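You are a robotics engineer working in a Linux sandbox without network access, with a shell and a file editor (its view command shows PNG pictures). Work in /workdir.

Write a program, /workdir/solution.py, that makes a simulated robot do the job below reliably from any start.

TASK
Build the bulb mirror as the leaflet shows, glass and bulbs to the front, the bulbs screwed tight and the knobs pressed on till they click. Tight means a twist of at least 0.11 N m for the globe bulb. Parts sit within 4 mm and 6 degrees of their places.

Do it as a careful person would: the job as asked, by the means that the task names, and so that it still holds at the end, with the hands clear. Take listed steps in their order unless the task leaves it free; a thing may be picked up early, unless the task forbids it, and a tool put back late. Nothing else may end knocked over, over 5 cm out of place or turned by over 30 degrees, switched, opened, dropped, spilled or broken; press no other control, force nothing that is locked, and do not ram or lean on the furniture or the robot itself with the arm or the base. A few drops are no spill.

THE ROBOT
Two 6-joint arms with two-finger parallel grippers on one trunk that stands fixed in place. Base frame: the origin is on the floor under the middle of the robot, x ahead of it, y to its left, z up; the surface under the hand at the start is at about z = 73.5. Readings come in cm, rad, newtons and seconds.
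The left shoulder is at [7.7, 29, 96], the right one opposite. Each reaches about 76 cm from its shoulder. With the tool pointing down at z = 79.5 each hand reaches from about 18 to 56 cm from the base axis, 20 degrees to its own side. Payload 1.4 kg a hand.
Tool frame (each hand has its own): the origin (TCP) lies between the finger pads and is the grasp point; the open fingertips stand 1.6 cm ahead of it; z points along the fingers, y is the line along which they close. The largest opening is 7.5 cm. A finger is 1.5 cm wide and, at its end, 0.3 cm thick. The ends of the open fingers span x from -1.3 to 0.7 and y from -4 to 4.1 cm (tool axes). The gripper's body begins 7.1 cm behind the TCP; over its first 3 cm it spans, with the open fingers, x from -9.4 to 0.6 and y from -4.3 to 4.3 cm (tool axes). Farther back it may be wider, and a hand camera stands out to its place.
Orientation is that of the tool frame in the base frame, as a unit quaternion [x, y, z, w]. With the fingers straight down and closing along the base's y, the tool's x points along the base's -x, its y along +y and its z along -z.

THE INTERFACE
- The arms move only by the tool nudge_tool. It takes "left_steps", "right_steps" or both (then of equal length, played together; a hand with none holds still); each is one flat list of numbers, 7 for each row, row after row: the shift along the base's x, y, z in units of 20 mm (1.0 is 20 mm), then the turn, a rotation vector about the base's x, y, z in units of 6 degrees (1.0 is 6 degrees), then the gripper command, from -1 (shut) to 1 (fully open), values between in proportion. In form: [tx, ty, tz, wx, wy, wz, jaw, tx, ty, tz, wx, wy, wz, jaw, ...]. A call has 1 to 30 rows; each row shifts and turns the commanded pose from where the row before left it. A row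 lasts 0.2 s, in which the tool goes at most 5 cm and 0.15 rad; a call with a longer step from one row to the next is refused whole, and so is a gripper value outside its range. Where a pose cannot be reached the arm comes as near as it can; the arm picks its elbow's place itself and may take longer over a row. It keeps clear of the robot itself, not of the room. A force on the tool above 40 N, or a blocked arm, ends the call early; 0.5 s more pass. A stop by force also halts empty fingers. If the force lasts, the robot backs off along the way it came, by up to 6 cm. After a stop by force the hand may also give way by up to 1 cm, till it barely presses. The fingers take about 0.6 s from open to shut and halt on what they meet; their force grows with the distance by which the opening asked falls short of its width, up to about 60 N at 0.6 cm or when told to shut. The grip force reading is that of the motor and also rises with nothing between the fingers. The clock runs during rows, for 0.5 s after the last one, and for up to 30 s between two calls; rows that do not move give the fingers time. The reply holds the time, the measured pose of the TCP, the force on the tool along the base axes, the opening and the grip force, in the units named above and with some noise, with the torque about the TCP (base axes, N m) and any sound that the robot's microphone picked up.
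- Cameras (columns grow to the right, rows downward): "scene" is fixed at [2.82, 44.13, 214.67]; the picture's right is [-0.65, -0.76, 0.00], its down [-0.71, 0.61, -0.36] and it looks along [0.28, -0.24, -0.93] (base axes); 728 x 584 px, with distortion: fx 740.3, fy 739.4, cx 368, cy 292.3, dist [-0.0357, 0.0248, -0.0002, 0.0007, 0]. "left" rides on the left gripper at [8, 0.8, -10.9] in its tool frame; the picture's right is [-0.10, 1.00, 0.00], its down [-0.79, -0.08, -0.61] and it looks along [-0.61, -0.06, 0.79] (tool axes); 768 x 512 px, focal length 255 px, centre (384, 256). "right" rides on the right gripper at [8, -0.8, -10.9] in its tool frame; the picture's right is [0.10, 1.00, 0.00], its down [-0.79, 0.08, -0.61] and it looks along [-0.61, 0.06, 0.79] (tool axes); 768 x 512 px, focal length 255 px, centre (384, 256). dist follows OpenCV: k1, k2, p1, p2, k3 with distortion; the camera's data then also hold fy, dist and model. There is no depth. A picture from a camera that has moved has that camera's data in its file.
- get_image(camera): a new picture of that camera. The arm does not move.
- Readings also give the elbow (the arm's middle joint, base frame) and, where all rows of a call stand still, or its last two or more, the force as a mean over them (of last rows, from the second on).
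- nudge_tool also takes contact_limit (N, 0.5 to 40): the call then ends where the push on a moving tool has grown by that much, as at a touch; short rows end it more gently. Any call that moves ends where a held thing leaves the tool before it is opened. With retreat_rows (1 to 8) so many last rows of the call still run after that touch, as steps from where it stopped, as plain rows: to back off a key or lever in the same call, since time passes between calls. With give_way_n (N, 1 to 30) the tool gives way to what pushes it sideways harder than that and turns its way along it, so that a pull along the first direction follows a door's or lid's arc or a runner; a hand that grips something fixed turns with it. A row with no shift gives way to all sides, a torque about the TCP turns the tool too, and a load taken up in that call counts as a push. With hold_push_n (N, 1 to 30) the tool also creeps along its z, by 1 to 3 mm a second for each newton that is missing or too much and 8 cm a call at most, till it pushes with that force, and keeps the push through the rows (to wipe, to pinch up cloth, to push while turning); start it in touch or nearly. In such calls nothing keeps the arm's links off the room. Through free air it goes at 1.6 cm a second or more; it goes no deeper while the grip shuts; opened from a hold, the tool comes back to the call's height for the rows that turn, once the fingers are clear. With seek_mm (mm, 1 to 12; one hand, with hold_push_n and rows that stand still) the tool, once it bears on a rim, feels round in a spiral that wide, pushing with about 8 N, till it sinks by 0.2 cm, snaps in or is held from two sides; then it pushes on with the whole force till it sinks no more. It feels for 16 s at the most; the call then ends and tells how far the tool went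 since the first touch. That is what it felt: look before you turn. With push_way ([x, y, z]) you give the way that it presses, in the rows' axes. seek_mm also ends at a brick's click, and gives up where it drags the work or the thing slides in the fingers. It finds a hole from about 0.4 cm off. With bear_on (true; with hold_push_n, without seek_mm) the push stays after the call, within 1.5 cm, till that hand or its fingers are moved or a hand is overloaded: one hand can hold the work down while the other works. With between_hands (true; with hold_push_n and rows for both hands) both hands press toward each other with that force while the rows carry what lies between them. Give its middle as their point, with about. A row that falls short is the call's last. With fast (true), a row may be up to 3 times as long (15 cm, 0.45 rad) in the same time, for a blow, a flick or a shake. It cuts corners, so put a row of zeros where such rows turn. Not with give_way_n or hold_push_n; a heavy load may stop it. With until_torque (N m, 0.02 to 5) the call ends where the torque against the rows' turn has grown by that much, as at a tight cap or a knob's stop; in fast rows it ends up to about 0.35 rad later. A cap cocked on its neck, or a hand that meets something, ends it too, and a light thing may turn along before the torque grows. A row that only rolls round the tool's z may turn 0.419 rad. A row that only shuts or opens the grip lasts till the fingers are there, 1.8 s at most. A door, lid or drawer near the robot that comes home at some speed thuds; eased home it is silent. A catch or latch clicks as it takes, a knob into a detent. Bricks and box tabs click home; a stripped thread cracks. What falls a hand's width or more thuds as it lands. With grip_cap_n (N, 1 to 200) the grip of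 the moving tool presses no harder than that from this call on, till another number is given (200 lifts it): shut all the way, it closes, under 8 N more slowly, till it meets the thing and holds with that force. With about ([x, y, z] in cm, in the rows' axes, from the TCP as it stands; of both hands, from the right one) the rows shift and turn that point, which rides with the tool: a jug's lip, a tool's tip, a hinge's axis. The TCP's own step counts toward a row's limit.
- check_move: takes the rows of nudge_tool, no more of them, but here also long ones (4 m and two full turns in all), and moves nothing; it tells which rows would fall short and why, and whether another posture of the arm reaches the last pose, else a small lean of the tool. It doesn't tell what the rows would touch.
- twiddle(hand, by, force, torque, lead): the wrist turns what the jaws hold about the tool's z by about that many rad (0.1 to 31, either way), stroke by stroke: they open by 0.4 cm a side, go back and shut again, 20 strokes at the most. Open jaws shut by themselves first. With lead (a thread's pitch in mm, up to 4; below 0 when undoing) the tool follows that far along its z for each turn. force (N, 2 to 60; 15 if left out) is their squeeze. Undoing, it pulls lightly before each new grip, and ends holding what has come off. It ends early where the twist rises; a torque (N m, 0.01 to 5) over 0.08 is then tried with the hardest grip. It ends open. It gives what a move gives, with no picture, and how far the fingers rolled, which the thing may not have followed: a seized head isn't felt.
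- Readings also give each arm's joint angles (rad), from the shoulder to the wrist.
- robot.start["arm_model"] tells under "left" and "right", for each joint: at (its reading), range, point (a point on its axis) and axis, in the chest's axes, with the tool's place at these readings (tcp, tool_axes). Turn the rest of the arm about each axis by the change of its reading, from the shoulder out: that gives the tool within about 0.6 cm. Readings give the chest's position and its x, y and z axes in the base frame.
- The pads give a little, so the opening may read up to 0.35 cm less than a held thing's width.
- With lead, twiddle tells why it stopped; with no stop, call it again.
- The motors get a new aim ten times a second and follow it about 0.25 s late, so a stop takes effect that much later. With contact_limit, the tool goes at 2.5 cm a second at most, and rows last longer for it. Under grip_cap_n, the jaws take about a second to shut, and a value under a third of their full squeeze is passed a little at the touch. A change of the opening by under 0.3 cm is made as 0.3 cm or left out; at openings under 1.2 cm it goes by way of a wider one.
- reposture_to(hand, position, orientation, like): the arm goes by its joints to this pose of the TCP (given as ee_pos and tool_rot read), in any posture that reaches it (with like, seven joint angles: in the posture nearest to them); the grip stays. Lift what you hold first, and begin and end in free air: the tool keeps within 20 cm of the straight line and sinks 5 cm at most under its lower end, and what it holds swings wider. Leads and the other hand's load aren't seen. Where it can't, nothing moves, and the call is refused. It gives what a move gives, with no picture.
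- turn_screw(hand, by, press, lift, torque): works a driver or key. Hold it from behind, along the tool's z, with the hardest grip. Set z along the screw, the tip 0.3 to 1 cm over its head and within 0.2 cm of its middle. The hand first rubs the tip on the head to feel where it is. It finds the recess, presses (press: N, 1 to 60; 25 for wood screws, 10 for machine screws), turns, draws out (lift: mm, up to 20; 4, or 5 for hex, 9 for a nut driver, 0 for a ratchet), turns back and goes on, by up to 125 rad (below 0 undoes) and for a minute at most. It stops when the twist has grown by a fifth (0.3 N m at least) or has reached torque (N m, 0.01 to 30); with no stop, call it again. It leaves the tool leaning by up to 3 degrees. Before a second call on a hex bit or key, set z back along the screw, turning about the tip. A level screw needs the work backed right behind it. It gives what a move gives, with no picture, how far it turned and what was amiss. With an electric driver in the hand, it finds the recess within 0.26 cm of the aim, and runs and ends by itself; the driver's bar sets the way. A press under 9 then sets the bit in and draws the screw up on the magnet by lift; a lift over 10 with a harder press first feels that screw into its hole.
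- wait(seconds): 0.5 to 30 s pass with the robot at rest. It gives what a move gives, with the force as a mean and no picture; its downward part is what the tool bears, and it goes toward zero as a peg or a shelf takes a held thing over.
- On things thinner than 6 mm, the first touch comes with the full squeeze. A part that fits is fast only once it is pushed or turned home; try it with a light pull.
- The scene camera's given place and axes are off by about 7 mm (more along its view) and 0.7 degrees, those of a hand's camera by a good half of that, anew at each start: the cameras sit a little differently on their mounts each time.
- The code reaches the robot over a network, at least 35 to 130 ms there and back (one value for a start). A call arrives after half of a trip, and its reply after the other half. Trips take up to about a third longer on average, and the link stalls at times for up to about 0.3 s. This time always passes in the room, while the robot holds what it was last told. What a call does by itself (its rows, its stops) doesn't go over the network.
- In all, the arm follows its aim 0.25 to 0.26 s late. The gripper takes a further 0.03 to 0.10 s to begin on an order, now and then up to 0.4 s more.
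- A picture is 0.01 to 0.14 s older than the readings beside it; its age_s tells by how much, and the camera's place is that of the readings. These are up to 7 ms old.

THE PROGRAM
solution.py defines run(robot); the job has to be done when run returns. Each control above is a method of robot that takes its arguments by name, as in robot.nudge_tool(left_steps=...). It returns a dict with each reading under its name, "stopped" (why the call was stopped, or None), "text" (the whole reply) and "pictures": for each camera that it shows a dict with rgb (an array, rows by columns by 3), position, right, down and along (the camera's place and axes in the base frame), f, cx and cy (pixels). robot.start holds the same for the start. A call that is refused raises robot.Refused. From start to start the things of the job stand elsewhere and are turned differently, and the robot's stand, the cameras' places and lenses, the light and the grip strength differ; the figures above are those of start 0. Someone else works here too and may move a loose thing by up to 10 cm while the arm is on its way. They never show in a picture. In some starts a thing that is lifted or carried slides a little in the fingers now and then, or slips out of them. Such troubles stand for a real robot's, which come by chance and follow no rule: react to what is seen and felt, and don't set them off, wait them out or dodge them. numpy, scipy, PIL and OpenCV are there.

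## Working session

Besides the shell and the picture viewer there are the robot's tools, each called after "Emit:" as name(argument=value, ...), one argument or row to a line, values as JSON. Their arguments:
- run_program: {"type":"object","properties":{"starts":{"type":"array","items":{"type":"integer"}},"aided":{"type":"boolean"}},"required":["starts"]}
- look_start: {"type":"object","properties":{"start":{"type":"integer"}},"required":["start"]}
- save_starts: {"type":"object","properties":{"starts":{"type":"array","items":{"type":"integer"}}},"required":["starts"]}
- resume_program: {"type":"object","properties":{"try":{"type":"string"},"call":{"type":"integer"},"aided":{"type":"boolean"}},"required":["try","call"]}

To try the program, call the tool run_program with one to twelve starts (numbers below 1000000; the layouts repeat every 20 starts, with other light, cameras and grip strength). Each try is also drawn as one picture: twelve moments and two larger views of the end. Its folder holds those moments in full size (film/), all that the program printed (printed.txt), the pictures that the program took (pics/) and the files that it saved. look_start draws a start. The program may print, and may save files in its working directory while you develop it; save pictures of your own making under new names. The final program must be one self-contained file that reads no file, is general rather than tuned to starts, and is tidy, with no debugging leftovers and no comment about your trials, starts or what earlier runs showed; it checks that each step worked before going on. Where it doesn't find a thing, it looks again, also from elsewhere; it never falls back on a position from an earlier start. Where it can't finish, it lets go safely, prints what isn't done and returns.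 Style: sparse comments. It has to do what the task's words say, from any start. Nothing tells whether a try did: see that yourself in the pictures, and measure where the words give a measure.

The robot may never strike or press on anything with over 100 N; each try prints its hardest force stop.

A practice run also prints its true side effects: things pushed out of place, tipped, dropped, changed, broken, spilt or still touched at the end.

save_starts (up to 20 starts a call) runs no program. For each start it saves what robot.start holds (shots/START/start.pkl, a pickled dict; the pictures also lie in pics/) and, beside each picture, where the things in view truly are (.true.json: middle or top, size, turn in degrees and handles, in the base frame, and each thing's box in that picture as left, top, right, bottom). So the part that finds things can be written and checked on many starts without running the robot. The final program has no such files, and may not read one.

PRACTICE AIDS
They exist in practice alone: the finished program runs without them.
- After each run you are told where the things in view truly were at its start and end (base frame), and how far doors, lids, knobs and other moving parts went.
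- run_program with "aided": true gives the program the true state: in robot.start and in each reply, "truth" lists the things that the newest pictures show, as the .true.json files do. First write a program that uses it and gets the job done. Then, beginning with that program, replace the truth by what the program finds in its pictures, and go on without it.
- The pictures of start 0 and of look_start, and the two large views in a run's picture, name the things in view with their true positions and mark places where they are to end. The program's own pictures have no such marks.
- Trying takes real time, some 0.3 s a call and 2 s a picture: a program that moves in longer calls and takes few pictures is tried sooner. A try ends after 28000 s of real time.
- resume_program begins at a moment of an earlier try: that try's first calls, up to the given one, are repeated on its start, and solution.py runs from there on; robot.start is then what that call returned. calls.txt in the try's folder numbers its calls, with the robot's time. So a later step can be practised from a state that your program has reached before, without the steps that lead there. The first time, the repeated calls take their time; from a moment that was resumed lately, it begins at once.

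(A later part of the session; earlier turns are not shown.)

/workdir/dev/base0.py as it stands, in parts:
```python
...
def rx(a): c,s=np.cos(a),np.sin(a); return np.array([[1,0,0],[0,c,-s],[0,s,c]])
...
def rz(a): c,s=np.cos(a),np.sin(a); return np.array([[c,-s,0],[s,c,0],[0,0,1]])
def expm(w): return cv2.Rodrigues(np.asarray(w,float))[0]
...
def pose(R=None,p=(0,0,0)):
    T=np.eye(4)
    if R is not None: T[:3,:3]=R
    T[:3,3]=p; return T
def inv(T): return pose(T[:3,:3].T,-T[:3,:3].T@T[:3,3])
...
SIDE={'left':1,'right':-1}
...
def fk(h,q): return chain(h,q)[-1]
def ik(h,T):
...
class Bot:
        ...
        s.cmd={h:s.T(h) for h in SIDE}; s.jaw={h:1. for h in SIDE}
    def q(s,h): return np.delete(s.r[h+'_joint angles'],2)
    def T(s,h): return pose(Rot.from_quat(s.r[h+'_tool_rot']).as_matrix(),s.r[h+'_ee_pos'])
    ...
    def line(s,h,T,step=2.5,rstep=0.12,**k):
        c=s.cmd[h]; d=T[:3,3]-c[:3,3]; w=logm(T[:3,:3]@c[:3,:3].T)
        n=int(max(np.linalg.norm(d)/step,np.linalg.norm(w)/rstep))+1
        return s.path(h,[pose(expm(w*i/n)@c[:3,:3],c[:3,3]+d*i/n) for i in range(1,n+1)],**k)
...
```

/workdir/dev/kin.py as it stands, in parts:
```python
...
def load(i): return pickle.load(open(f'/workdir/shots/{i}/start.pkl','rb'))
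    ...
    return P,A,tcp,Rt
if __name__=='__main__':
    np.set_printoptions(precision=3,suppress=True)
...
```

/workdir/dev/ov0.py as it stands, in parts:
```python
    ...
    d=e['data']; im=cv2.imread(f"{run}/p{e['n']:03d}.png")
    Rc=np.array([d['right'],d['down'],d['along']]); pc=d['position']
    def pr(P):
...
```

Emit:
run_program(
  starts=[2,5,9,15],
  aided=true,
)

```text
start 2: the program ran to its end; ended at 162 s after 122 calls; force stops 0; side effects: none; picture: runs/004_start2/film.png
truly, at the start (base frame, cm): mirror base middle [42.3, 5.6, 75.5], turned -8.0 degrees; mirror post middle [42.4, 40.5, 76.0], turned -87.0 degrees; mirror post middle [42.9, 32.8, 76.0], turned -87.0 degrees; mirror top rail middle [41.3, 48.3, 76.0], turned 3.0 degrees; gold finial middle [26.3, 43.8, 75.5], turned -87.0 degrees; gold finial middle [26.4, 23.6, 75.1], turned -113.0 degrees; mirror pane middle [51.8, -24.5, 82.1], turned -90.0 degrees; globe bulb middle [34.8, -17.1, 77.3], turned -90.0 degrees; globe bulb middle [34.8, -24.5, 77.3], turned -90.0 degrees; globe bulb middle [34.8, -31.9, 77.3], turned -90.0 degrees; globe bulb middle [42.3, -17.1, 77.3], turned -90.0 degrees; globe bulb middle [42.3, -24.5, 77.3], turned -90.0 degrees; globe bulb middle [42.3, -31.9, 77.3], turned -90.0 degrees; control knob middle [28.3, -20.5, 74.8], turned -90.0 degrees; control knob middle [28.3, -28.5, 74.8], turned -90.0 degrees; bulb tray middle [40.3, -24.5, 74.8], turned -90.0 degrees
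truly, at the end (base frame, cm): mirror base middle [42.3, 5.6, 75.5], turned -8.0 degrees; mirror post middle [42.4, 40.5, 76.0], turned -87.0 degrees; mirror post middle [42.9, 32.8, 76.0], turned -87.0 degrees; mirror top rail middle [41.3, 48.3, 76.0], turned 3.0 degrees; gold finial middle [26.3, 43.8, 75.5], turned -87.0 degrees; gold finial middle [26.4, 23.6, 75.1], turned -113.0 degrees; mirror pane middle [51.8, -24.5, 82.1], turned -90.0 degrees; globe bulb middle [34.8, -17.1, 77.3], turned -90.0 degrees; globe bulb middle [34.8, -24.5, 77.3], turned -90.0 degrees; globe bulb middle [34.8, -31.9, 77.3], turned -90.0 degrees; globe bulb middle [42.3, -17.1, 77.3], turned -90.0 degrees; globe bulb middle [42.3, -24.5, 77.3], turned -90.0 degrees; globe bulb middle [42.3, -31.9, 77.3], turned -90.0 degrees; control knob middle [28.3, -20.5, 74.8], turned -90.0 degrees; control knob middle [28.3, -28.5, 74.8], turned -90.0 degrees; frame parts tray middle [39.5, 40.6, 74.3], turned -87.0 degrees

start 5: the program ran to its end; ended at 141 s after 122 calls; force stops 0; side effects: none; picture: runs/004_start5/film.png
truly, at the start (base frame, cm): mirror base middle [37.8, -1.6, 75.5], turned -94.0 degrees; mirror post middle [39.0, 27.7, 76.0], turned -90.0 degrees; mirror post middle [39.0, 20.0, 76.0], turned -90.0 degrees; mirror top rail middle [38.4, 35.6, 76.0], turned 0.0 degrees; gold finial middle [22.4, 33.5, 75.5], turned -46.0 degrees; gold finial middle [24.6, 17.8, 75.5], turned 25.0 degrees; mirror pane middle [47.6, -34.0, 82.1], turned -91.0 degrees; globe bulb middle [30.7, -26.2, 77.3], turned -91.0 degrees; globe bulb middle [30.6, -33.6, 77.3], turned -91.0 degrees; globe bulb middle [30.4, -41.0, 77.3], turned -91.0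 degrees; globe bulb middle [38.2, -26.4, 77.3], turned -91.0 degrees; globe bulb middle [38.1, -33.8, 77.3], turned -91.0 degrees; globe bulb middle [37.9, -41.2, 77.3], turned -91.0 degrees; control knob middle [24.1, -29.5, 74.8], turned -91.0 degrees; control knob middle [24.1, -36.6, 74.8], turned -131.0 degrees; frame parts tray middle [36.2, 28.0, 74.3], turned -90.0 degrees
truly, at the end (base frame, cm): mirror base middle [37.8, -1.6, 75.5], turned -94.0 degrees; mirror post middle [39.0, 27.7, 76.0], turned -90.0 degrees; mirror post middle [39.0, 20.0, 76.0], turned -90.0 degrees; mirror top rail middle [38.4, 35.6, 76.0], turned 0.0 degrees; gold finial middle [22.4, 33.5, 75.5], turned -46.0 degrees; gold finial middle [24.6, 17.8, 75.5], turned 25.0 degrees; mirror pane middle [47.6, -34.0, 82.1], turned -91.0 degrees; globe bulb middle [30.7, -26.2, 77.3], turned -91.0 degrees; globe bulb middle [30.6, -33.6, 77.3], turned -91.0 degrees; globe bulb middle [30.4, -41.0, 77.3], turned -91.0 degrees; globe bulb middle [38.2, -26.4, 77.3], turned -91.0 degrees; globe bulb middle [38.1, -33.8, 77.3], turned -91.0 degrees; globe bulb middle [37.9, -41.2, 77.3], turned -91.0 degrees; control knob middle [24.1, -29.5, 74.8], turned -91.0 degrees; control knob middle [24.1, -36.6, 74.8], turned -131.0 degrees; bulb tray middle [36.1, -33.7, 74.8], turned -91.0 degrees

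start 9: the program ran to its end; ended at 141 s after 122 calls; force stops 0; side effects: none; picture: runs/004_start9/film.png
truly, at the start (base frame, cm): mirror base middle [46.5, 12.1, 75.5], turned -76.0 degrees; mirror post middle [48.5, 44.7, 76.0], turned -82.0 degrees; mirror post middle [49.5, 37.1, 76.0], turned -82.0 degrees; mirror top rail middle [46.8, 52.5, 76.0], turned 8.0 degrees; gold finial middle [33.6, 43.4, 75.5], turned 29.0 degrees; gold finial middle [33.6, 36.1, 75.5], turned -21.0 degrees; mirror pane middle [56.1, -18.6, 82.1], turned -90.0 degrees; globe bulb middle [39.1, -11.2, 77.3], turned -90.0 degrees; globe bulb middle [39.1, -18.6, 77.3], turned -90.0 degrees; globe bulb middle [39.1, -26.0, 77.3], turned -90.0 degrees; globe bulb middle [46.6, -11.2, 77.3], turned -90.0 degrees; globe bulb middle [46.6, -18.6, 77.3], turned -90.0 degrees; globe bulb middle [46.6, -26.0, 77.3], turned -90.0 degrees; control knob middle [32.6, -14.7, 74.8], turned -90.0 degrees; control knob middle [32.6, -22.7, 74.8], turned -90.0 degrees; folded shorts middle [44.4, -74.5, 75.9], turned -89.0 degrees
truly, at the end (base frame, cm): mirror base middle [46.5, 12.1, 75.5], turned -76.0 degrees; mirror post middle [48.5, 44.7, 76.0], turned -82.0 degrees; mirror post middle [49.5, 37.1, 76.0], turned -82.0 degrees; mirror top rail middle [46.8, 52.5, 76.0], turned 8.0 degrees; gold finial middle [33.6, 43.4, 75.5], turned 29.0 degrees; gold finial middle [33.6, 36.1, 75.5], turned -21.0 degrees; mirror pane middle [56.1, -18.6, 82.1], turned -90.0 degrees; globe bulb middle [39.1, -11.2, 77.3], turned -90.0 degrees; globe bulb middle [39.1, -18.6, 77.3], turned -90.0 degrees; globe bulb middle [39.1, -26.0, 77.3], turned -90.0 degrees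; globe bulb middle [46.6, -11.2, 77.3], turned -90.0 degrees; globe bulb middle [46.6, -18.6, 77.3], turned -90.0 degrees; globe bulb middle [46.6, -26.0, 77.3], turned -90.0 degrees; control knob middle [32.6, -14.7, 74.8], turned -90.0 degrees; control knob middle [32.6, -22.7, 74.8], turned -90.0 degrees; frame parts tray middle [45.6, 44.7, 74.3], turned -82.0 degrees

start 15: the program ran to its end; ended at 148 s after 122 calls; force stops 0; side effects: none; picture: runs/004_start15/film.png
truly, at the start (base frame, cm): mirror base middle [45.0, 3.6, 75.5], turned 52.0 degrees; mirror post middle [47.6, 35.5, 76.0], turned -87.0 degrees; mirror post middle [48.0, 27.8, 76.0], turned -87.0 degrees; mirror top rail middle [46.6, 43.4, 76.0], turned 3.0 degrees; gold finial middle [31.6, 39.0, 75.5], turned -87.0 degrees; gold finial middle [32.0, 31.0, 75.5], turned -87.0 degrees; mirror pane middle [56.8, -29.5, 82.1], turned -90.0 degrees; globe bulb middle [39.8, -22.1, 77.3], turned -90.0 degrees; globe bulb middle [39.8, -29.5, 77.3], turned -90.0 degrees; globe bulb middle [39.8, -36.9, 77.3], turned -90.0 degrees; globe bulb middle [47.3, -22.1, 77.3], turned -90.0 degrees; globe bulb middle [47.3, -29.5, 77.3], turned -90.0 degrees; globe bulb middle [47.3, -36.9, 77.3], turned -90.0 degrees; control knob middle [31.5, -27.3, 74.8], turned 175.0 degrees; control knob middle [33.3, -33.5, 74.8], turned -90.0 degrees; bulb tray middle [45.3, -29.5, 74.8], turned -90.0 degrees
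truly, at the end (base frame, cm): mirror base middle [45.0, 3.6, 75.5], turned 52.0 degrees; mirror post middle [47.6, 35.5, 76.0], turned -87.0 degrees; mirror post middle [48.0, 27.8, 76.0], turned -87.0 degrees; mirror top rail middle [46.6, 43.4, 76.0], turned 3.0 degrees; gold finial middle [31.6, 39.0, 75.5], turned -87.0 degrees; gold finial middle [32.0, 31.0, 75.5], turned -87.0 degrees; mirror pane middle [56.8, -29.5, 82.1], turned -90.0 degrees; globe bulb middle [39.8, -22.1, 77.3], turned -90.0 degrees; globe bulb middle [39.8, -29.5, 77.3], turned -90.0 degrees; globe bulb middle [39.8, -36.9, 77.3], turned -90.0 degrees; globe bulb middle [47.3, -22.1, 77.3], turned -90.0 degrees; globe bulb middle [47.3, -29.5, 77.3], turned -90.0 degrees; globe bulb middle [47.3, -36.9, 77.3], turned -90.0 degrees; control knob middle [31.5, -27.3, 74.8], turned 175.0 degrees; control knob middle [33.3, -33.5, 74.8], turned -90.0 degrees; frame parts tray middle [44.8, 35.7, 74.3], turned -87.0 degrees
```

```bash
cd /workdir; python3 - <<'EOF'
import cv2,numpy as np
ims=[]
for n in (1,4):
    im=cv2.imread(f'runs/004_start2/p{n:03d}.png')[200:512,180:620]
    im=((im/255.)**0.5*255).astype(np.uint8)
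    im=cv2.resize(im,None,fx=3.2,fy=3.2,interpolation=cv2.INTER_CUBIC)
    for x in range(200,620,20):
        X=int((x-180+0.5)*3.2); cv2.line(im,(X,0),(X,8),(0,0,255)); cv2.putText(im,str(x),(X-12,20),0,0.4,(0,0,255))
    for y in range(220,512,20):
        Y=int((y-200+0.5)*3.2); cv2.line(im,(0,Y),(8,Y),(0,0,255)); cv2.putText(im,str(y),(10,Y+4),0,0.4,(0,0,255))
    ims.append(im[:820])
cv2.imwrite('v/a.png',np.vstack(ims))
EOF
```

```text
(no output)
```

View /workdir/v/a.png

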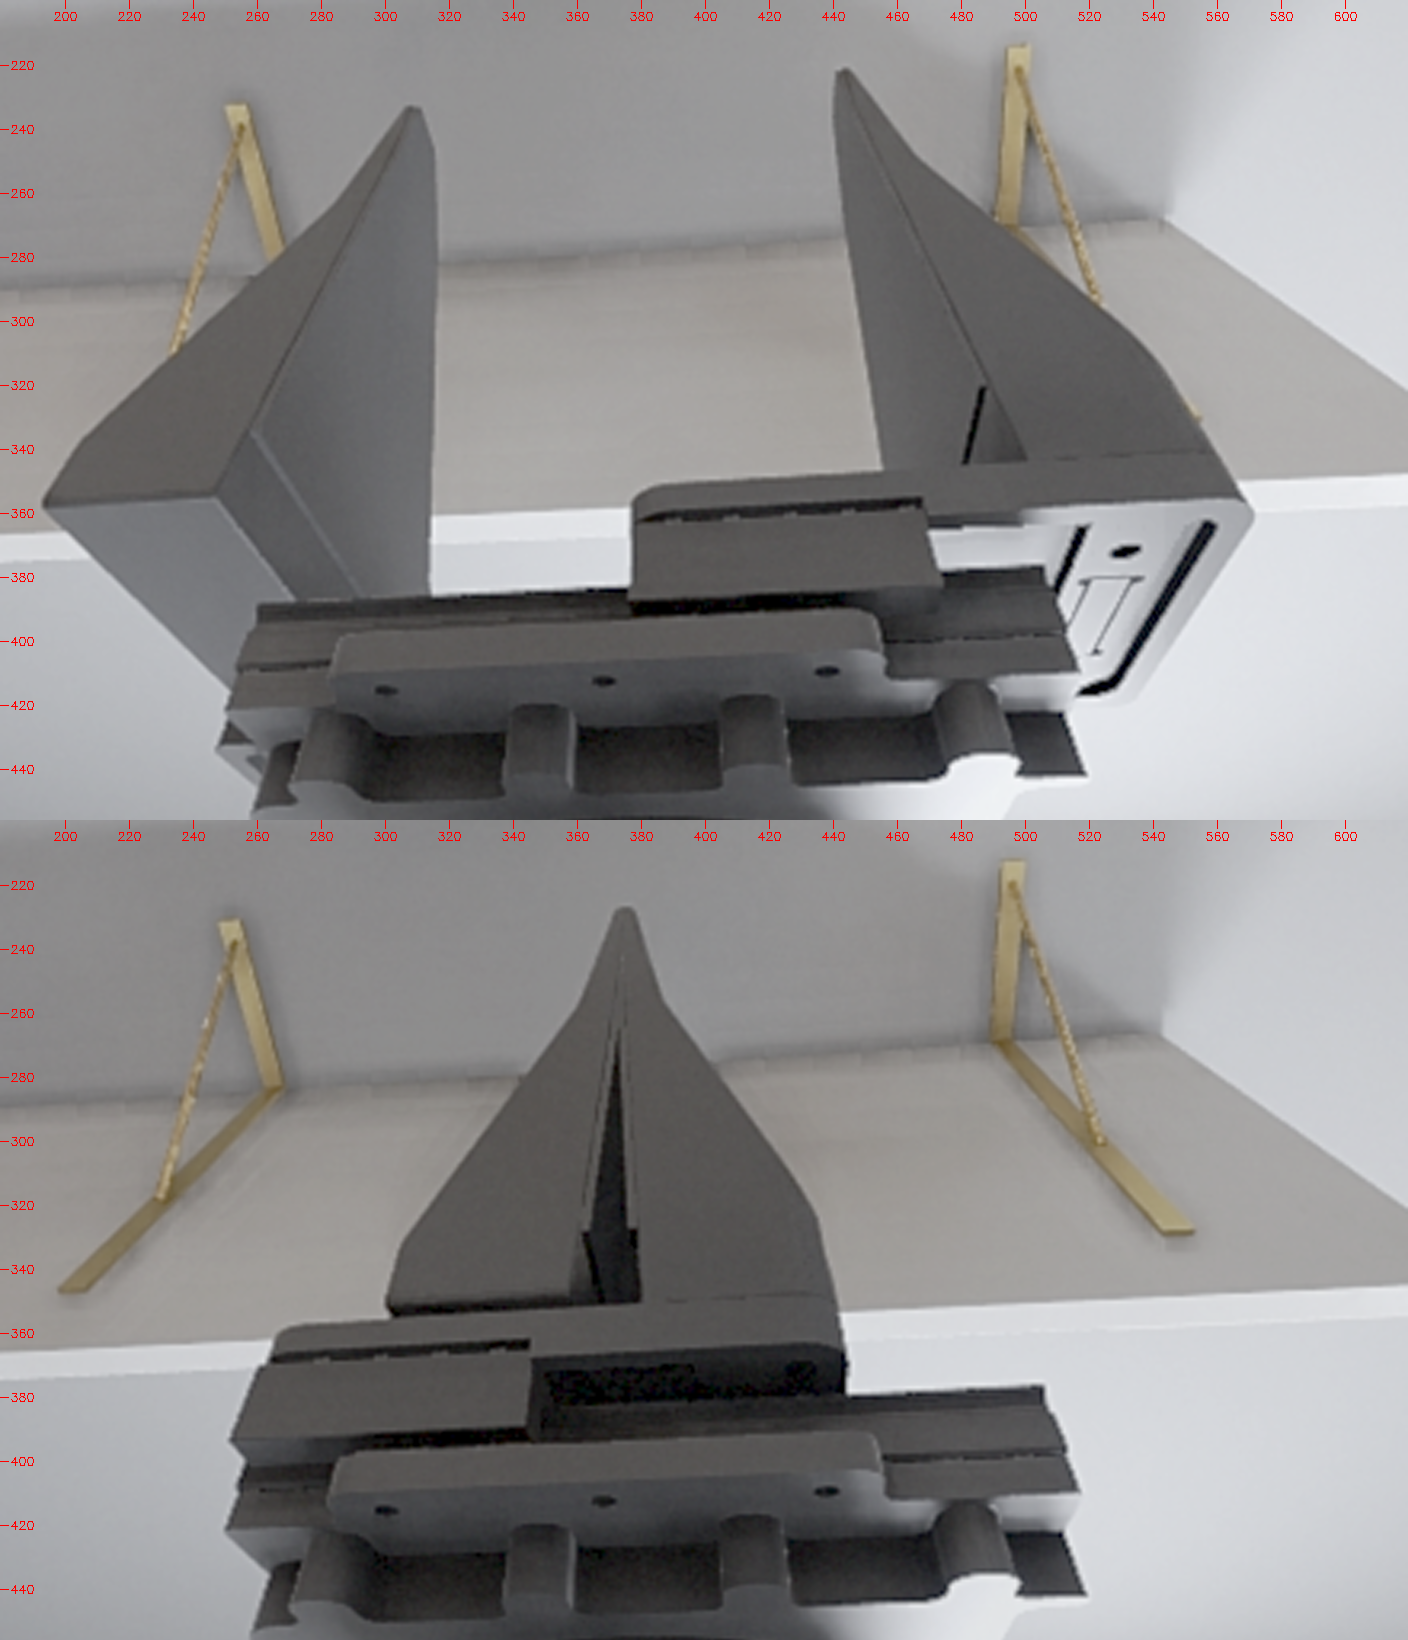

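```bash
cd /workdir; cat > dev/vis0.py <<'EOF'
F=254.8; CX,CY=383.5,255.5
def unit(v): v=np.asarray(v,float); return v/np.maximum(np.linalg.norm(v,axis=-1,keepdims=True),1e-12)
def apply(T,P): return np.asarray(P)@T[:3,:3].T+T[:3,3]
def twist(T,d): return pose(expm(d[3:])@T[:3,:3],T[:3,3]+d[:3])
def nominal_mount(h):
    s=SIDE[h]; a=unit([-0.609,-0.06*s,0.791]); r=unit([-0.0975*s,0.995,0]); r=unit(r-a*(a@r))
    return pose(np.array([r,np.cross(a,r),a]).T,(8.02,0.8*s,-10.96))
def project(Tc,P):
    X=(P-Tc[:3,3])@Tc[:3,:3]; z=np.maximum(X[...,2:],0.5)
    return X[...,:2]/z*F+(CX,CY),X[...,2]
def ray(Tc,uv):
    uv=np.asarray(uv,float); return unit(np.concatenate([(uv-(CX,CY))/F,np.ones(uv.shape[:-1]+(1,))],-1))@Tc[:3,:3].T
def prep(rgb): return cv2.GaussianBlur(np.sqrt(rgb.astype(np.float32)+8)*16,(0,0),0.6)
def sample(img,uv):
    uv=np.asarray(uv,np.float32); sh=uv.shape[:-1]; n=int(np.prod(sh)); m=np.zeros((n//1000+1)*1000*2,np.float32); m[:2*n]=uv.ravel()
    o=cv2.remap(img,m.reshape(-1,1000,2),None,cv2.INTER_LINEAR,borderMode=cv2.BORDER_REPLICATE)
    return o.reshape((-1,)+img.shape[2:])[:n].reshape(sh+img.shape[2:])
def normals(Tc,P,Tn):
    m=np.cross(P-Tc[:3,3],Tn)@Tc[:3,:3]; return unit(m[:,:2])
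def peaks(img,uv,n,R,pol=None,along=(-2,-1,0,1,2)):
    s=np.arange(-R-1,R+1.01,0.5); t=np.stack([-n[:,1],n[:,0]],1)
    pr=sample(img,uv[:,None,None]+s[None,:,None,None]*n[:,None,None]+np.array(along)[None,None,:,None]*t[:,None,None]).mean(2)
    d=pr[:,2:]-pr[:,:-2]; lum=d.mean(2); g=np.sqrt(lum**2+4*((d-lum[...,None])**2).mean(2))
    if pol is not None: g=np.where(lum*pol[:,None]<0,0,g)
    a,b,c=g[:,:-2],g[:,1:-1],g[:,2:]
    pk=(b>=a)&(b>c); off=s[2:-2]+0.25*(a-c)/np.minimum(a-2*b+c,-1e-6)*pk
    return off,b*pk
def choose(off,st,pred,sig,sat=12,floor=1.5):
    sc=st/(st+sat)*(st>floor)*np.exp(-0.5*((off-pred[:,None])/sig)**2); k=sc.argmax(1); i=np.arange(len(k))
    return off[i,k],sc[i,k]
EOF
cat > dev/fing.py <<'EOF'
exec(open('/workdir/dev/base0.py').read()); exec(open('/workdir/dev/vis0.py').read())
from scipy.optimize import least_squares
import glob
M=nominal_mount('left')
def tri(a,b,s):
    r1,r2=ray(M,a),ray(M,b); o1=M[:3,3]-(0,s*3.75,0); o2=M[:3,3]
    t=np.linalg.lstsq(np.array([r1,-r2]).T,o2-o1,rcond=None)[0]; return (o1+r1*t[0]+o2+r2*t[1])/2
def ony(a,s,y):
    r=ray(M,a); o=M[:3,3]-(0,s*3.75,0); return o+r*(y-o[1])/r[1]
A=[tri(a,b,-1) for a,b in [((307,233),(372.5,227)),((284,265),(361,257)),((205,337),(305,333)),((193,357),(300,351))]]
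B=[tri(a,b,1) for a,b in [((445,221),(377,227)),((465,247),(387,256)),((536,307),(435,322)),((558,341),(441,348)),((571,360),(444,368))]]
Rk=[tri(a,b,1) for a,b in [((385,352),(270,358)),((377,362),(264,369)),((377,387),(252,393))]]
print(np.array(A),np.array(B),np.array(Rk),sep='\n')
print([ony(a,-1,-0.3) for a in [(311,234),(315.5,248),(314,385)]],[ony(a,1,-0.2) for a in [(440,224),(440,238),(455,345)]])
EOF
python3 dev/fing.py
```

```text
[[ 0.65  -0.543  1.273]
 [ 0.707 -0.982 -1.522]
 [ 0.612 -2.741 -5.441]
 [ 0.62  -2.722 -6.195]]
[[ 0.673 -0.289  1.233]
 [ 0.506  0.222 -1.145]
 [ 0.179  1.938 -4.83 ]
 [ 0.276  1.954 -6.145]
 [ 0.401  1.908 -6.884]]
[[ 0.72  -3.621 -6.458]
 [ 0.354 -3.913 -6.593]
 [ 0.552 -3.873 -7.459]]
[array([ 0.605, -0.3  ,  1.177]), array([-0.376, -0.3  ,  1.174]), array([-4.834, -0.3  , -4.681])] [array([-0.596, -0.2  ,  3.041]), array([-1.532, -0.2  ,  2.841]), array([-5.043, -0.2  , -2.717])]
```

```bash
cd /workdir; cat > dev/fing.py <<'EOF'
exec(open('/workdir/dev/base0.py').read()); exec(open('/workdir/dev/vis0.py').read())
from scipy.optimize import least_squares
import glob
M=nominal_mount('left'); M0=M.copy(); M0[1,3]+=0.41
def onx(a,x):
    r=ray(M0,a); o=M0[:3,3]; return o+r*(x-o[0])/r[0]
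def ony(a,s,y):
    r=ray(M0,a); o=M0[:3,3]-(0,s*3.75,0); return o+r*(y-o[1])/r[1]
V=dict(a0=(0.6,-0.15,1.27),a1=(0.6,-0.6,-1.35),a2=(0.5,-2.35,-5.3),a3=(0.5,-2.35,-6.2),
 b0=(0.6,0.15,1.27),b1=(0.6,0.6,-1.35),b2=(0.4,2.35,-4.9),b3=(0.4,2.35,-6.2),b4=(0.4,2.35,-6.9),
 ai0=ony((315.5,250),-1,-0.0),ai1=ony((314,383),-1,-0.0),bi0=ony((440.3,240),1,0.0),bi1=ony((455,344),1,0.0),
 r0=onx((450,347.5),0.4)-(0,3.75,0),r1=onx((387,351.5),0.4)-(0,3.75,0),r2=onx((377,362),0.4)-(0,3.75,0),r3=onx((377,382),0.4)-(0,3.75,0),
 c0=onx((320,385.5),-0.3),c1=onx((372,383),-0.3))
for k in V: V[k]=np.array(V[k],float)
SEG=[('a0','a1',-1,8),('a1','a2',-1,14),('a2','a3',-1,3),('b1','b0',1,8),('b2','b1',1,14),('b3','b2',1,5),('b4','b3',1,3),('ai1','ai0',-1,14),('bi0','bi1',1,14),('r0','r1',1,8),('r2','r3',1,4),('c0','c1',0,6)]
keys=list(V)
def pts(V,gap,h):
    P=[];Tn=[];ok=[]
    for a,b,s,n in SEG:
        t=(np.arange(n)+0.5)/n*0.86+0.07; P.append(V[a]+(V[b]-V[a])*t[:,None]+(0,s*gap/2,0)); Tn.append(np.tile(unit(V[b]-V[a]),(n,1)))
        ok+= [gap>7 or a in('a0','a1','a2','b1','b2','b3') or (gap>4 and a in('bi0','b4'))]*n
    m=np.array([1,SIDE[h],1]); return np.vstack(P)[ok]*m,np.vstack(Tn)[ok]*m*SIDE[h]
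G={}
for i in range(20):
    d=pickle.load(open(f'shots/{i}/start.pkl','rb'))
    for h in SIDE: G[i,h]=[(prep(d['pictures'][h]['rgb']),7.5)]
for r in glob.glob('runs/004_start*'):
    i=int(r.split('start')[1])
    for e in pickle.load(open(r+'/log.pkl','rb')):
        if e['kind']=='pic' and e['tag']=='fing': G[i,e['cam']].append((prep(cv2.imread(f"{r}/p{e['n']:03d}.png")[:,:,::-1]),e['state'][e['cam']+'_finger_gap']))
print([g for _,g in G[2,'left']])
dl={}
for (i,h),L in G.items():
    img,gap=L[0]; P,Tn=pts(V,gap,h); Mh=nominal_mount(h); n=normals(Mh,P,Tn)
    g=np.array(np.meshgrid(*[np.arange(-0.9,0.91,0.075)]*3)).reshape(3,-1).T
    uv,_=project(Mh,P[None]-g[:,None]); lum=img.mean(2)
    sc=np.tanh((sample(lum,uv+2*n)-sample(lum,uv-2*n))/20).mean(1)
    sc=abs(sc); k=(sc-0.05*(g**2).sum(1)).argmax(); dl[i,h]=np.r_[g[k],0,0,0]
GK=list(G)
for sig in (3,2,1.5,1,0.8):
    obs={}
    for k in GK:
        obs[k]=[]
        for img,gap in G[k]:
            P,Tn=pts(V,gap,k[1]); Mh=twist(nominal_mount(k[1]),dl[k]); uv,_=project(Mh,P); n=normals(Mh,P,Tn)
            o,w=choose(*peaks(img,uv,n,7),np.zeros(len(uv)),sig); obs[k].append((gap,uv+o[:,None]*n,n,np.sqrt(w)))
    v0=np.concatenate([V[k] for k in keys])
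    def rk(Vv,k,d):
        Mh=twist(nominal_mount(k[1]),d)
        return np.concatenate([((project(Mh,pts(Vv,gap,k[1])[0])[0]-m)*n).sum(1)*w/0.6 for gap,m,n,w in obs[k]]+[d[:3]/0.25,d[3:]/(0.25*D)])
    for it in range(2):
        nv=len(v0); H=np.zeros((nv+6*len(GK),)*2); gr=np.zeros(len(H)); v=np.concatenate([V[k] for k in keys]); un=lambda v:dict(zip(keys,v.reshape(-1,3))); rr=[]
        for j,k in enumerate(GK):
            r=rk(un(v),k,dl[k]); J=np.array([(rk(un(v+1e-4*e),k,dl[k])-r)/1e-4 for e in np.eye(nv)]+[(rk(un(v),k,dl[k]+1e-5*e)-r)/1e-5 for e in np.eye(6)]).T
            ix=np.r_[np.arange(nv),nv+6*j+np.arange(6)]; H[np.ix_(ix,ix)]+=J.T@J; gr[ix]+=J.T@r; rr.append(r[:-6])
        H[np.arange(nv),np.arange(nv)]+=1/0.3**2
        x=-np.linalg.solve(H,gr); V=un(v+x[:nv])
        for j,k in enumerate(GK): dl[k]=dl[k]+x[nv+6*j:nv+6*j+6]
    print(sig,np.concatenate(rr).std()*0.6,np.mean([o[3].mean() for k in GK for o in obs[k]]))
for k in keys: print(k,V[k])
a=np.array([dl[k] for k in GK]); print(a[0::2].mean(0),a[1::2].mean(0),a.std(0)*[1,1,1,1/D,1/D,1/D]); print(np.linalg.norm(a[:,:3],axis=1))
for k in GK:
    if len(G[k])>1: print(k,dl[k]*[1,1,1,1/D,1/D,1/D],[round(o[3].mean(),2) for o in obs[k]])
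pickle.dump((V,SEG,dl),open('dev/fing.pkl','wb'))
EOF
time python3 dev/fing.py
```

```text
[7.5, 7.49, 4.99, 2.5, 0.0]
3 0.4872911624359275 0.7976680181703889
2 0.41498172009545886 0.7863676953390891
1.5 0.3725993209391405 0.7770452103556569
1 0.31980897816768067 0.7591104310844297
0.8 0.28415991624102027 0.7375218679269229
a0 [ 0.705 -0.198  0.913]
a1 [ 0.674 -0.633 -1.348]
a2 [ 0.71  -2.336 -5.491]
a3 [ 0.771 -2.29  -6.734]
b0 [0.66  0.254 1.03 ]
b1 [ 0.704  0.667 -1.415]
b2 [ 0.618  2.283 -5.051]
b3 [ 0.508  2.371 -7.254]
b4 [ 0.266  2.521 -7.292]
ai0 [-0.617  0.227  0.588]
ai1 [-5.854 -0.228 -4.686]
bi0 [-0.851 -0.057  1.07 ]
bi1 [-4.899  0.22  -3.234]
r0 [ 1.012 -1.44  -6.647]
r1 [ 0.986 -3.371 -6.638]
r2 [ 0.625 -3.489 -6.805]
r3 [ 0.624 -3.46  -7.286]
c0 [ 0.272 -1.873 -7.252]
c1 [ 0.26   0.203 -7.249]
[ 0.073  0.006 -0.063 -0.001  0.001 -0.001] [-0.068  0.004  0.051 -0.001 -0.001 -0.   ] [0.329 0.218 0.278 0.202 0.239 0.235]
[0.34  0.318 0.402 0.346 0.421 0.635 0.418 0.486 0.813 0.236 0.312 0.383 0.462 0.157 0.59  0.66  0.229 0.343 0.848 0.485 0.532 0.783 0.285 0.286 0.258 0.458 0.341 0.093 0.515 0.273 0.628 0.665 0.653
 0.616 0.439 0.149 0.389 0.222 0.437 0.832]
(2, 'left') [ 0.111  0.397 -0.083 -0.166 -0.187 -0.11 ] [np.float64(0.82), np.float64(0.78), np.float64(0.73), np.float64(0.61), np.float64(0.65)]
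(2, 'right') [-0.569  0.111  0.257  0.158 -0.113  0.054] [np.float64(0.81), np.float64(0.83), np.float64(0.75), np.float64(0.62), np.float64(0.64)]
(5, 'left') [-0.015 -0.064  0.305  0.084  0.105 -0.251] [np.float64(0.83), np.float64(0.79), np.float64(0.71), np.float64(0.62), np.float64(0.64)]
(5, 'right') [-0.164  0.294  0.183  0.011 -0.646  0.243] [np.float64(0.61), np.float64(0.58), np.float64(0.61), np.float64(0.48), np.float64(0.66)]
(9, 'left') [ 0.6    0.05  -0.596 -0.044 -0.032 -0.365] [np.float64(0.81), np.float64(0.79), np.float64(0.73), np.float64(0.61), np.float64(0.68)]
(9, 'right') [-0.438 -0.131 -0.161 -0.272  0.022  0.376] [np.float64(0.81), np.float64(0.82), np.float64(0.76), np.float64(0.62), np.float64(0.68)]
(15, 'left') [ 0.11  -0.037  0.617  0.294  0.337 -0.242] [np.float64(0.78), np.float64(0.76), np.float64(0.74), np.float64(0.55), np.float64(0.55)]
(15, 'right') [ 0.328 -0.47  -0.336 -0.285 -0.092  0.248] [np.float64(0.83), np.float64(0.81), np.float64(0.75), np.float64(0.55), np.float64(0.69)]
real	0m20.705s
user	0m20.520s
sys	0m0.675s
```

```bash
cd /workdir; cat > dev/shape0.py <<'EOF'
X,Y,Z=np.eye(3)
class Shape:
    def __init__(s): s.E=[]; s.H=[]; s.boxes=[]; s.balls=[]; s.tags=[]
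    def line(s,a,b,n1,n2=None,tag='',w=1.,trim=0.15):
        a,b=np.array(a,float),np.array(b,float); L=np.linalg.norm(b-a); n=int(L/0.37+0.513)+1; t=(b-a)/L
        for u in trim+(L-2*trim)*(np.arange(n)+0.5)/n: s.E.append(np.r_[a+t*u,t,n1,n1 if n2 is None else n2,w,L/n]); s.tags.append(tag)
    def ring(s,c,ax,r,n1,n2=None,tag='',w=1.,n=20):
        ax=np.array(ax,float); u=unit(np.cross(ax,X if abs(ax[0])<0.9 else Y)); v=np.cross(ax,u); n2=n1 if n2 is None else n2
        for a in np.arange(n)*2*np.pi/n:
            e=u*np.cos(a)+v*np.sin(a); s.E.append(np.r_[c+e*r,np.cross(ax,e),e*n1[0]+ax*n1[1],e*n2[0]+ax*n2[1],w,6.28*r/n]); s.tags.append(tag)
    def cone(s,c,ax,r0,h0,r1,h1,tag='',w=1.):
        L=np.hypot(h1-h0,r1-r0); n=int(L/0.3+0.513)+1
        for t in (np.arange(n)+0.5)/n*0.8+0.1: s.H.append((np.r_[np.array(c,float)+np.array(ax)*(h0+(h1-h0)*t),ax,r0+(r1-r0)*t,(r0-r1)/(h1-h0),w,L/n],tag))
    def box(s,lo,hi,tag='',skip=(),wb=1.):
        lo,hi=np.array(lo,float),np.array(hi,float); s.boxes.append((lo,hi)); I=np.eye(3)
        for k in range(3):
            i,j=(k+1)%3,(k+2)%3
            for si in(-1,1):
                for sj in(-1,1):
                    if (i,si) in skip or (j,sj) in skip: continue
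                    a=lo.copy(); a[i]=(lo,hi)[si>0][i]; a[j]=(lo,hi)[sj>0][j]; b=a.copy(); b[k]=hi[k]; s.line(a,b,I[i]*si,I[j]*sj,tag)
    def done(s):
        s.E=np.array(s.E).reshape(-1,14); s.Ht=[t for _,t in s.H]; s.H=np.array([h for h,_ in s.H]).reshape(-1,10); return s
    def edges(s,c):
        E=s.E; v=unit(c-E[:,:3]); f1,f2=(v*E[:,6:9]).sum(1),(v*E[:,9:12]).sum(1)
        P=[E[:,:3]]; Tn=[E[:,3:6]]; W=[E[:,12]*(np.maximum(f1,f2)>0.08)]; S=[E[:,13]]; tags=list(s.tags)
        if len(s.H):
            H=s.H; ax=H[:,3:6]; d=c-H[:,:3]; hc=(d*ax).sum(1); rad=d-hc[:,None]*ax; rho=np.linalg.norm(rad,axis=1)+1e-9; u=rad/rho[:,None]
            cs=(H[:,6]-H[:,7]*hc)/rho; ok=abs(cs)<0.9; cs=np.clip(cs,-1,1)
            for sg in(-1,1):
                e=u*cs[:,None]+np.cross(ax,u)*(sg*np.sqrt(1-cs**2))[:,None]
                P.append(H[:,:3]+e*H[:,6:7]); Tn.append(unit(ax-e*H[:,7:8])); W.append(H[:,8]*ok); S.append(H[:,9]); tags+=s.Ht
        for o,r in s.balls:
            d=np.linalg.norm(c-o); a=(c-o)/d; u=unit(np.cross(a,(0.3,0.5,0.81))); t=np.arange(32)[:,None]*np.pi/16; e=u*np.cos(t)+np.cross(a,u)*np.sin(t)
            P.append(o+a*r*r/d+e*r*np.sqrt(1-(r/d)**2)); Tn.append(np.cross(a,e)); W.append(np.ones(32)); S.append(np.full(32,r*0.2)); tags+=['ball']*32
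        return np.vstack(P),np.vstack(Tn),np.concatenate(W),np.concatenate(S),np.array(tags)
    def hides(s,c,P,pad):
        d=P-c; L=np.linalg.norm(d,axis=1); d=d/L[:,None]; d=np.where(abs(d)<1e-9,1e-9,d); out=np.zeros(len(P),bool)
        for lo,hi in s.boxes:
            a,b=(lo-pad-c)/d,(hi+pad-c)/d; t0,t1=np.minimum(a,b).max(1),np.maximum(a,b).min(1); out|=(t0<t1)&(t1>0)&(t0<L-max(0.1,4*pad))
        for o,r in s.balls:
            t=d@(o-c); out|=(((o-c)**2).sum()-t*t<(r+pad)**2)&(t<L-0.1)&(t>0)
        return out
DIM=dict(bh=3.0,px=10.5,py=2.0,pw=1.85,pd=1.55,pz=0.15,sx=3.5,sy=-2.5,sr=0.3,
  dep=1.5,pl=18.0,s1=7.0,s2=14.5,sor=1.1,sir=0.72,siz=0.2,str=0.4,sty=0.,rs=3.7,rh=10.5,rhr=0.55,rhy=0.,g0=0.3,g1=0.9,br=2.0,bz=4.35,kr=1.25,kg=1.0,kh=1.8)
def socket(s,c,d):
    s.ring(c,-Y,d['sor'],(0,1),(1,0),'so',0.7); s.ring(c+Y*d['siz'],-Y,d['sir'],(0,1),None,'si',0.7,16)
    s.boxes.append((c+(-0.95,0.3,-0.95),c+(0.95,1.3,0.95)))
def shapes(d):
    b=Shape(); b.box((-14.5,-6,0),(14.5,6,d['bh']),'base',skip=[(2,-1)])
    for sx in(-1,1):
        c=np.array([sx*d['px'],d['py'],d['bh']-d['pz']]); k=[c+(i*d['pw'],j*d['pd'],0) for i,j in((-1,-1),(1,-1),(1,1),(-1,1))]
        for i in range(4): b.line(k[i],k[(i+1)%4],Z,None,'pocket',trim=0.3)
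    b.boxes=[(np.array([-14.5,-6,0]),np.array([14.5,6,d['bh']-0.5]))]
    p=Shape(); t=d['dep']; p.box((-1.8,-t,0),(1.8,t,d['pl']),'post',skip=[(1,1)]); p.cone((0,d['sty'],0),Z,d['str'],d['pl'],d['str'],22.8,'stud')
    for z in(d['s1'],d['s2']): socket(p,np.array([0,t-4.3,z]),d)
    r=Shape(); r.box((-12.3,-t,-1.8),(12.3,t,1.8),'rail',skip=[(1,1)])
    for sx in(-1,1):
        socket(r,np.array([sx*d['rs'],t-4.3,0]),d)
        for sz in(-1,1): r.ring(np.array([sx*d['rh'],d['rhy'],sz*1.8]),Z*sz,d['rhr'],(0,1),None,'hole',n=12)
    u=Shape(); u.balls.append((Z*d['bz'],d['br']))
    k=Shape(); k.ring(Z*d['kh'],Z,d['kg'],(0,1),None,'kg'); k.cone((0,0,0),Z,d['kr'],0,d['kr'],1.6,'kr')
    return dict(base=b.done(),post=p.done(),rail=r.done(),bulb=u.done(),knob=k.done())
LIE=rx(-np.pi/2)
def from_truth(t,d=DIM):
    n=t['name'].split()[-1]; c=np.array(t['centre']); R=rz(t['yaw']*D)
    if n=='base': return n,pose(R,(c[0],c[1],73.5))
    if n=='post': return n,pose(R@LIE,np.r_[c[:2],73.9+d['dep']]-R@Y*11.55)
    if n=='rail': return n,pose(R@LIE,np.r_[c[:2],73.9+d['dep']])
    if n=='bulb': return n,pose(None,(c[0],c[1],74.08))
    if n=='knob': return n,pose(None,(c[0],c[1],73.9))
    if n=='finial': return n,pose(None,(c[0],c[1],t['foot_top_z'][0]))
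    return n,pose(R,c)
def hand_mask(h,M,gap):
    m=np.zeros((512,768),np.uint8); g=gap/2
    for sg in(-1,1):
        for P in ([(0.7,0,1.6),(0.7,0.3,1.6),(-1.3,0,1.6),(0.7,0.67,-1.4),(0.7,0,-1.4),(-3.2,0,-1.4)],[(0.7,0.67,-1.4),(0.7,0,-1.4),(-3.2,0,-1.4),(0.7,2.4,-5.1),(0.7,2.5,-7.3),(0.7,0,-7.3),(-8,0,-6)]):
            P=(np.array(P)+(0,g,0))*(1,sg,1); cv2.fillConvexPoly(m,cv2.convexHull(project(M,P)[0].astype(np.int32)),1)
    P=np.array([(0.9,-4.5,-6.5),(0.9,4.5,-6.5),(0.9,-4.5,-10),(0.9,4.5,-10),(-2,-3,-16),(-2,3,-16)]); cv2.fillConvexPoly(m,cv2.convexHull(project(M,P)[0].astype(np.int32)),1)
    m=cv2.dilate(m,np.ones((9,9))); m[:4]=m[-4:]=1; m[:,:4]=m[:,-4:]=1
    return m
EOF
cat > dev/ba.py <<'EOF'
for f in('base0','vis0','shape0'): exec(open(f'/workdir/dev/{f}.py').read())
import glob,json,sys
_,_,MD=pickle.load(open('dev/fing.pkl','rb'))
runs=sorted(glob.glob('runs/004_start*'))+['runs/003_start0']; S=[]
for r in runs:
    i=int(r.split('start')[1]); log=pickle.load(open(r+'/log.pkl','rb')); tr={}
    for t in json.load(open(f'shots/{i}/pics/000_scene.true.json'))['things']+[t for e in log for t in e['r'].get('truth') or []]: tr[(t['name'],round(t['centre'][0]),round(t['centre'][1]))]=t
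    objs=[from_truth(t) for t in tr.values()]; objs=[[n,T,T.copy()] for n,T in objs if n in('base','post','rail','bulb','knob')]
    V=[]
    for e in log:
        if e['kind']!='pic' or e['tag']=='fing' or e['cam']=='scene': continue
        h=e['cam']; st=e['state']; q=np.delete(st[h+'_joint angles'],2); M=twist(nominal_mount(h),MD[i,h]); d=e['data']
        Tr=pose(np.array([d['right'],d['down'],d['along']]).T,d['position'])@inv(nominal_mount(h))
        V.append(dict(h=h,q=q,qc=ik(h,e['cmd'][h]),M=M,Tr=fk(h,q),T=fk(h,q)@M,n=e['n'],tag=e['tag'],file=f"{r}/p{e['n']:03d}.png",gap=7.5,st=st))
    S.append(dict(i=i,objs=objs,V=V))
def visible(v,objs,SH,j):
    n,T=objs[j][:2]; c=v['T'][:3,3]; P,Tn,W,Sp,tags=SH[n].edges(apply(inv(T),c)); Pw=apply(T,P); Tw=Tn@T[:3,:3].T
    uv,z=project(v['T'],Pw); ok=(W>0)&(z>2)&(uv[:,0]>0)&(uv[:,0]<767)&(uv[:,1]>0)&(uv[:,1]<511)&(z<60)
    ok[ok]=v['mask'][uv[ok,1].astype(int),uv[ok,0].astype(int)]==0
    for k,o in enumerate(objs):
        if ok.any() and not(k==j and n=='bulb'): Ti=inv(o[1]); ok[ok]=~SH[o[0]].hides(apply(Ti,c),apply(Ti,Pw[ok]),-0.05 if k==j else 0.1)
    px=np.linalg.norm(project(v['T'],Pw+Tw*Sp[:,None])[0]-uv,axis=1)
    return ok,Pw[ok],Tw[ok],(W*np.minimum(1,px/4))[ok],tags[ok]
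def jac(Tc,P,n):
    Xc=(P-Tc[:3,3])@Tc[:3,:3]; g=np.c_[n,-(n*Xc[:,:2]).sum(1)/Xc[:,2]]*F/Xc[:,2:]
    return g@Tc[:3,:3].T
def load(v): v['img']=prep(cv2.imread(v['file'])[:,:,::-1]); v['mask']=hand_mask(v['h'],v['M'],v['gap'])
def camfit(v,objs,SH,use):
    best=None; T0=v['T']
    L=[visible(v,objs,SH,j) for j in range(len(objs))]; P=np.vstack([l[1] for l in L]); Tn=np.vstack([l[2] for l in L]); W=np.concatenate([l[3]*np.isin(l[4],use) for l in L])
    P,Tn,W=P[W>0],Tn[W>0],W[W>0]
    if len(P)<30: v['sc']=0; return
    uv,_=project(T0,P); n=normals(T0,P,Tn); off,st=peaks(v['img'],uv,n,22); g=jac(T0,P,n); J=-np.c_[g,np.cross(P-T0[:3,3],g)]
    pri=np.diag(1/np.r_[[0.8]*3,[1.5*D]*3]**2); rng=np.random.default_rng(0)
    for t in range(12):
        x=rng.normal(size=6)*np.r_[[0.4]*3,[0.8*D]*3]*(t>0)
        for sig in(8,6,4,3,2,2,1.5,1,1):
            o,w=choose(off,st,J@x,sig); w=w*W/sig**2/4; x=np.linalg.solve(J.T@(J*w[:,None])+pri,J.T@(w*o))
        sc=(choose(off,st,J@x,1)[1]*W).sum()/W.sum()
        if best is None or sc>best[0]: best=sc,x
    v['T']=twist(T0,best[1]); v['sc']=best[0]
def draw(v,objs,SH,k=2):
    im=cv2.resize(cv2.imread(v['file']),None,fx=k,fy=k,interpolation=cv2.INTER_CUBIC)
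    for j in range(len(objs)):
        for u in project(v['T'],visible(v,objs,SH,j)[1])[0]: cv2.circle(im,(int((u[0]+.5)*k),int((u[1]+.5)*k)),1,(0,0,255),-1)
    return im
if __name__=='__main__':
    SH=shapes(DIM)
    for s in S:
        for v in s['V']:
            load(v)
            for k in range(2): camfit(v,s['objs'],SH,['base','rail','post','ball','kg'])
            del v['img'],v['mask']
        print(s['i'],np.array([v['sc'] for v in s['V']]).round(2))
    pickle.dump(S,open('dev/S.pkl','wb'))
EOF
time python3 dev/ba.py
cat > dev/t.py <<'EOF'
exec(open('dev/ba.py').read().split("if __name__")[0])
S=pickle.load(open('dev/S.pkl','rb')); SH=shapes(DIM); s=S[-1]; ims=[]
for n in (3,11,14,18):
    v=[v for v in s['V'] if v['n']==n][0]; load(v); ims.append(draw(v,s['objs'],SH)[:600,330:1230])
cv2.imwrite('v/a.png',np.vstack([np.hstack(ims[:2]),np.hstack(ims[2:])]))
EOF
python3 dev/t.py
```

```text
15 [0.54 0.47 0.48 0.44 0.43 0.43 0.47 0.53 0.46 0.43 0.45 0.45 0.44 0.46 0.45 0.57 0.57 0.59 0.4  0.45 0.41 0.46 0.45 0.45 0.56 0.6  0.55 0.59 0.57 0.58 0.49 0.58 0.62 0.58 0.57 0.59 0.59 0.62 0.49
 0.59 0.6  0.59 0.59 0.58 0.59 0.61 0.61 0.61]
2 [0.48 0.56 0.55 0.59 0.59 0.59 0.53 0.53 0.55 0.57 0.57 0.58 0.58 0.59 0.55 0.54 0.55 0.54 0.6  0.62 0.59 0.5  0.52 0.51 0.64 0.64 0.62 0.61 0.63 0.61 0.61 0.56 0.59 0.56 0.57 0.58 0.63 0.64 0.64
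 0.65 0.65 0.64 0.65 0.65 0.63 0.59 0.58 0.57]
5 [0.35 0.28 0.22 0.44 0.4  0.47 0.28 0.41 0.31 0.6  0.61 0.6  0.24 0.57 0.31 0.26 0.22 0.23 0.3  0.22 0.47 0.31 0.31 0.51 0.55 0.44 0.48 0.5  0.5  0.5  0.44 0.46 0.54 0.47 0.46 0.45 0.45 0.46 0.47
 0.44 0.44 0.44 0.46 0.44 0.44 0.5  0.5  0.51]
9 [0.53 0.48 0.45 0.54 0.54 0.54 0.46 0.45 0.52 0.42 0.43 0.43 0.45 0.48 0.63 0.55 0.56 0.56 0.43 0.44 0.46 0.53 0.54 0.54 0.52 0.59 0.58 0.55 0.55 0.55 0.6  0.57 0.59 0.57 0.57 0.58 0.55 0.6  0.59
 0.55 0.55 0.56 0.56 0.56 0.6  0.59 0.59 0.6 ]
0 [0.63 0.57 0.58 0.57 0.59 0.62 0.65 0.63 0.62 0.6  0.56 0.6  0.61 0.54 0.52 0.61 0.64 0.65 0.65 0.64 0.66 0.62 0.59 0.63 0.68 0.68 0.66 0.62 0.68 0.64]
real	0m23.954s
user	0m23.121s
sys	0m1.234s
```

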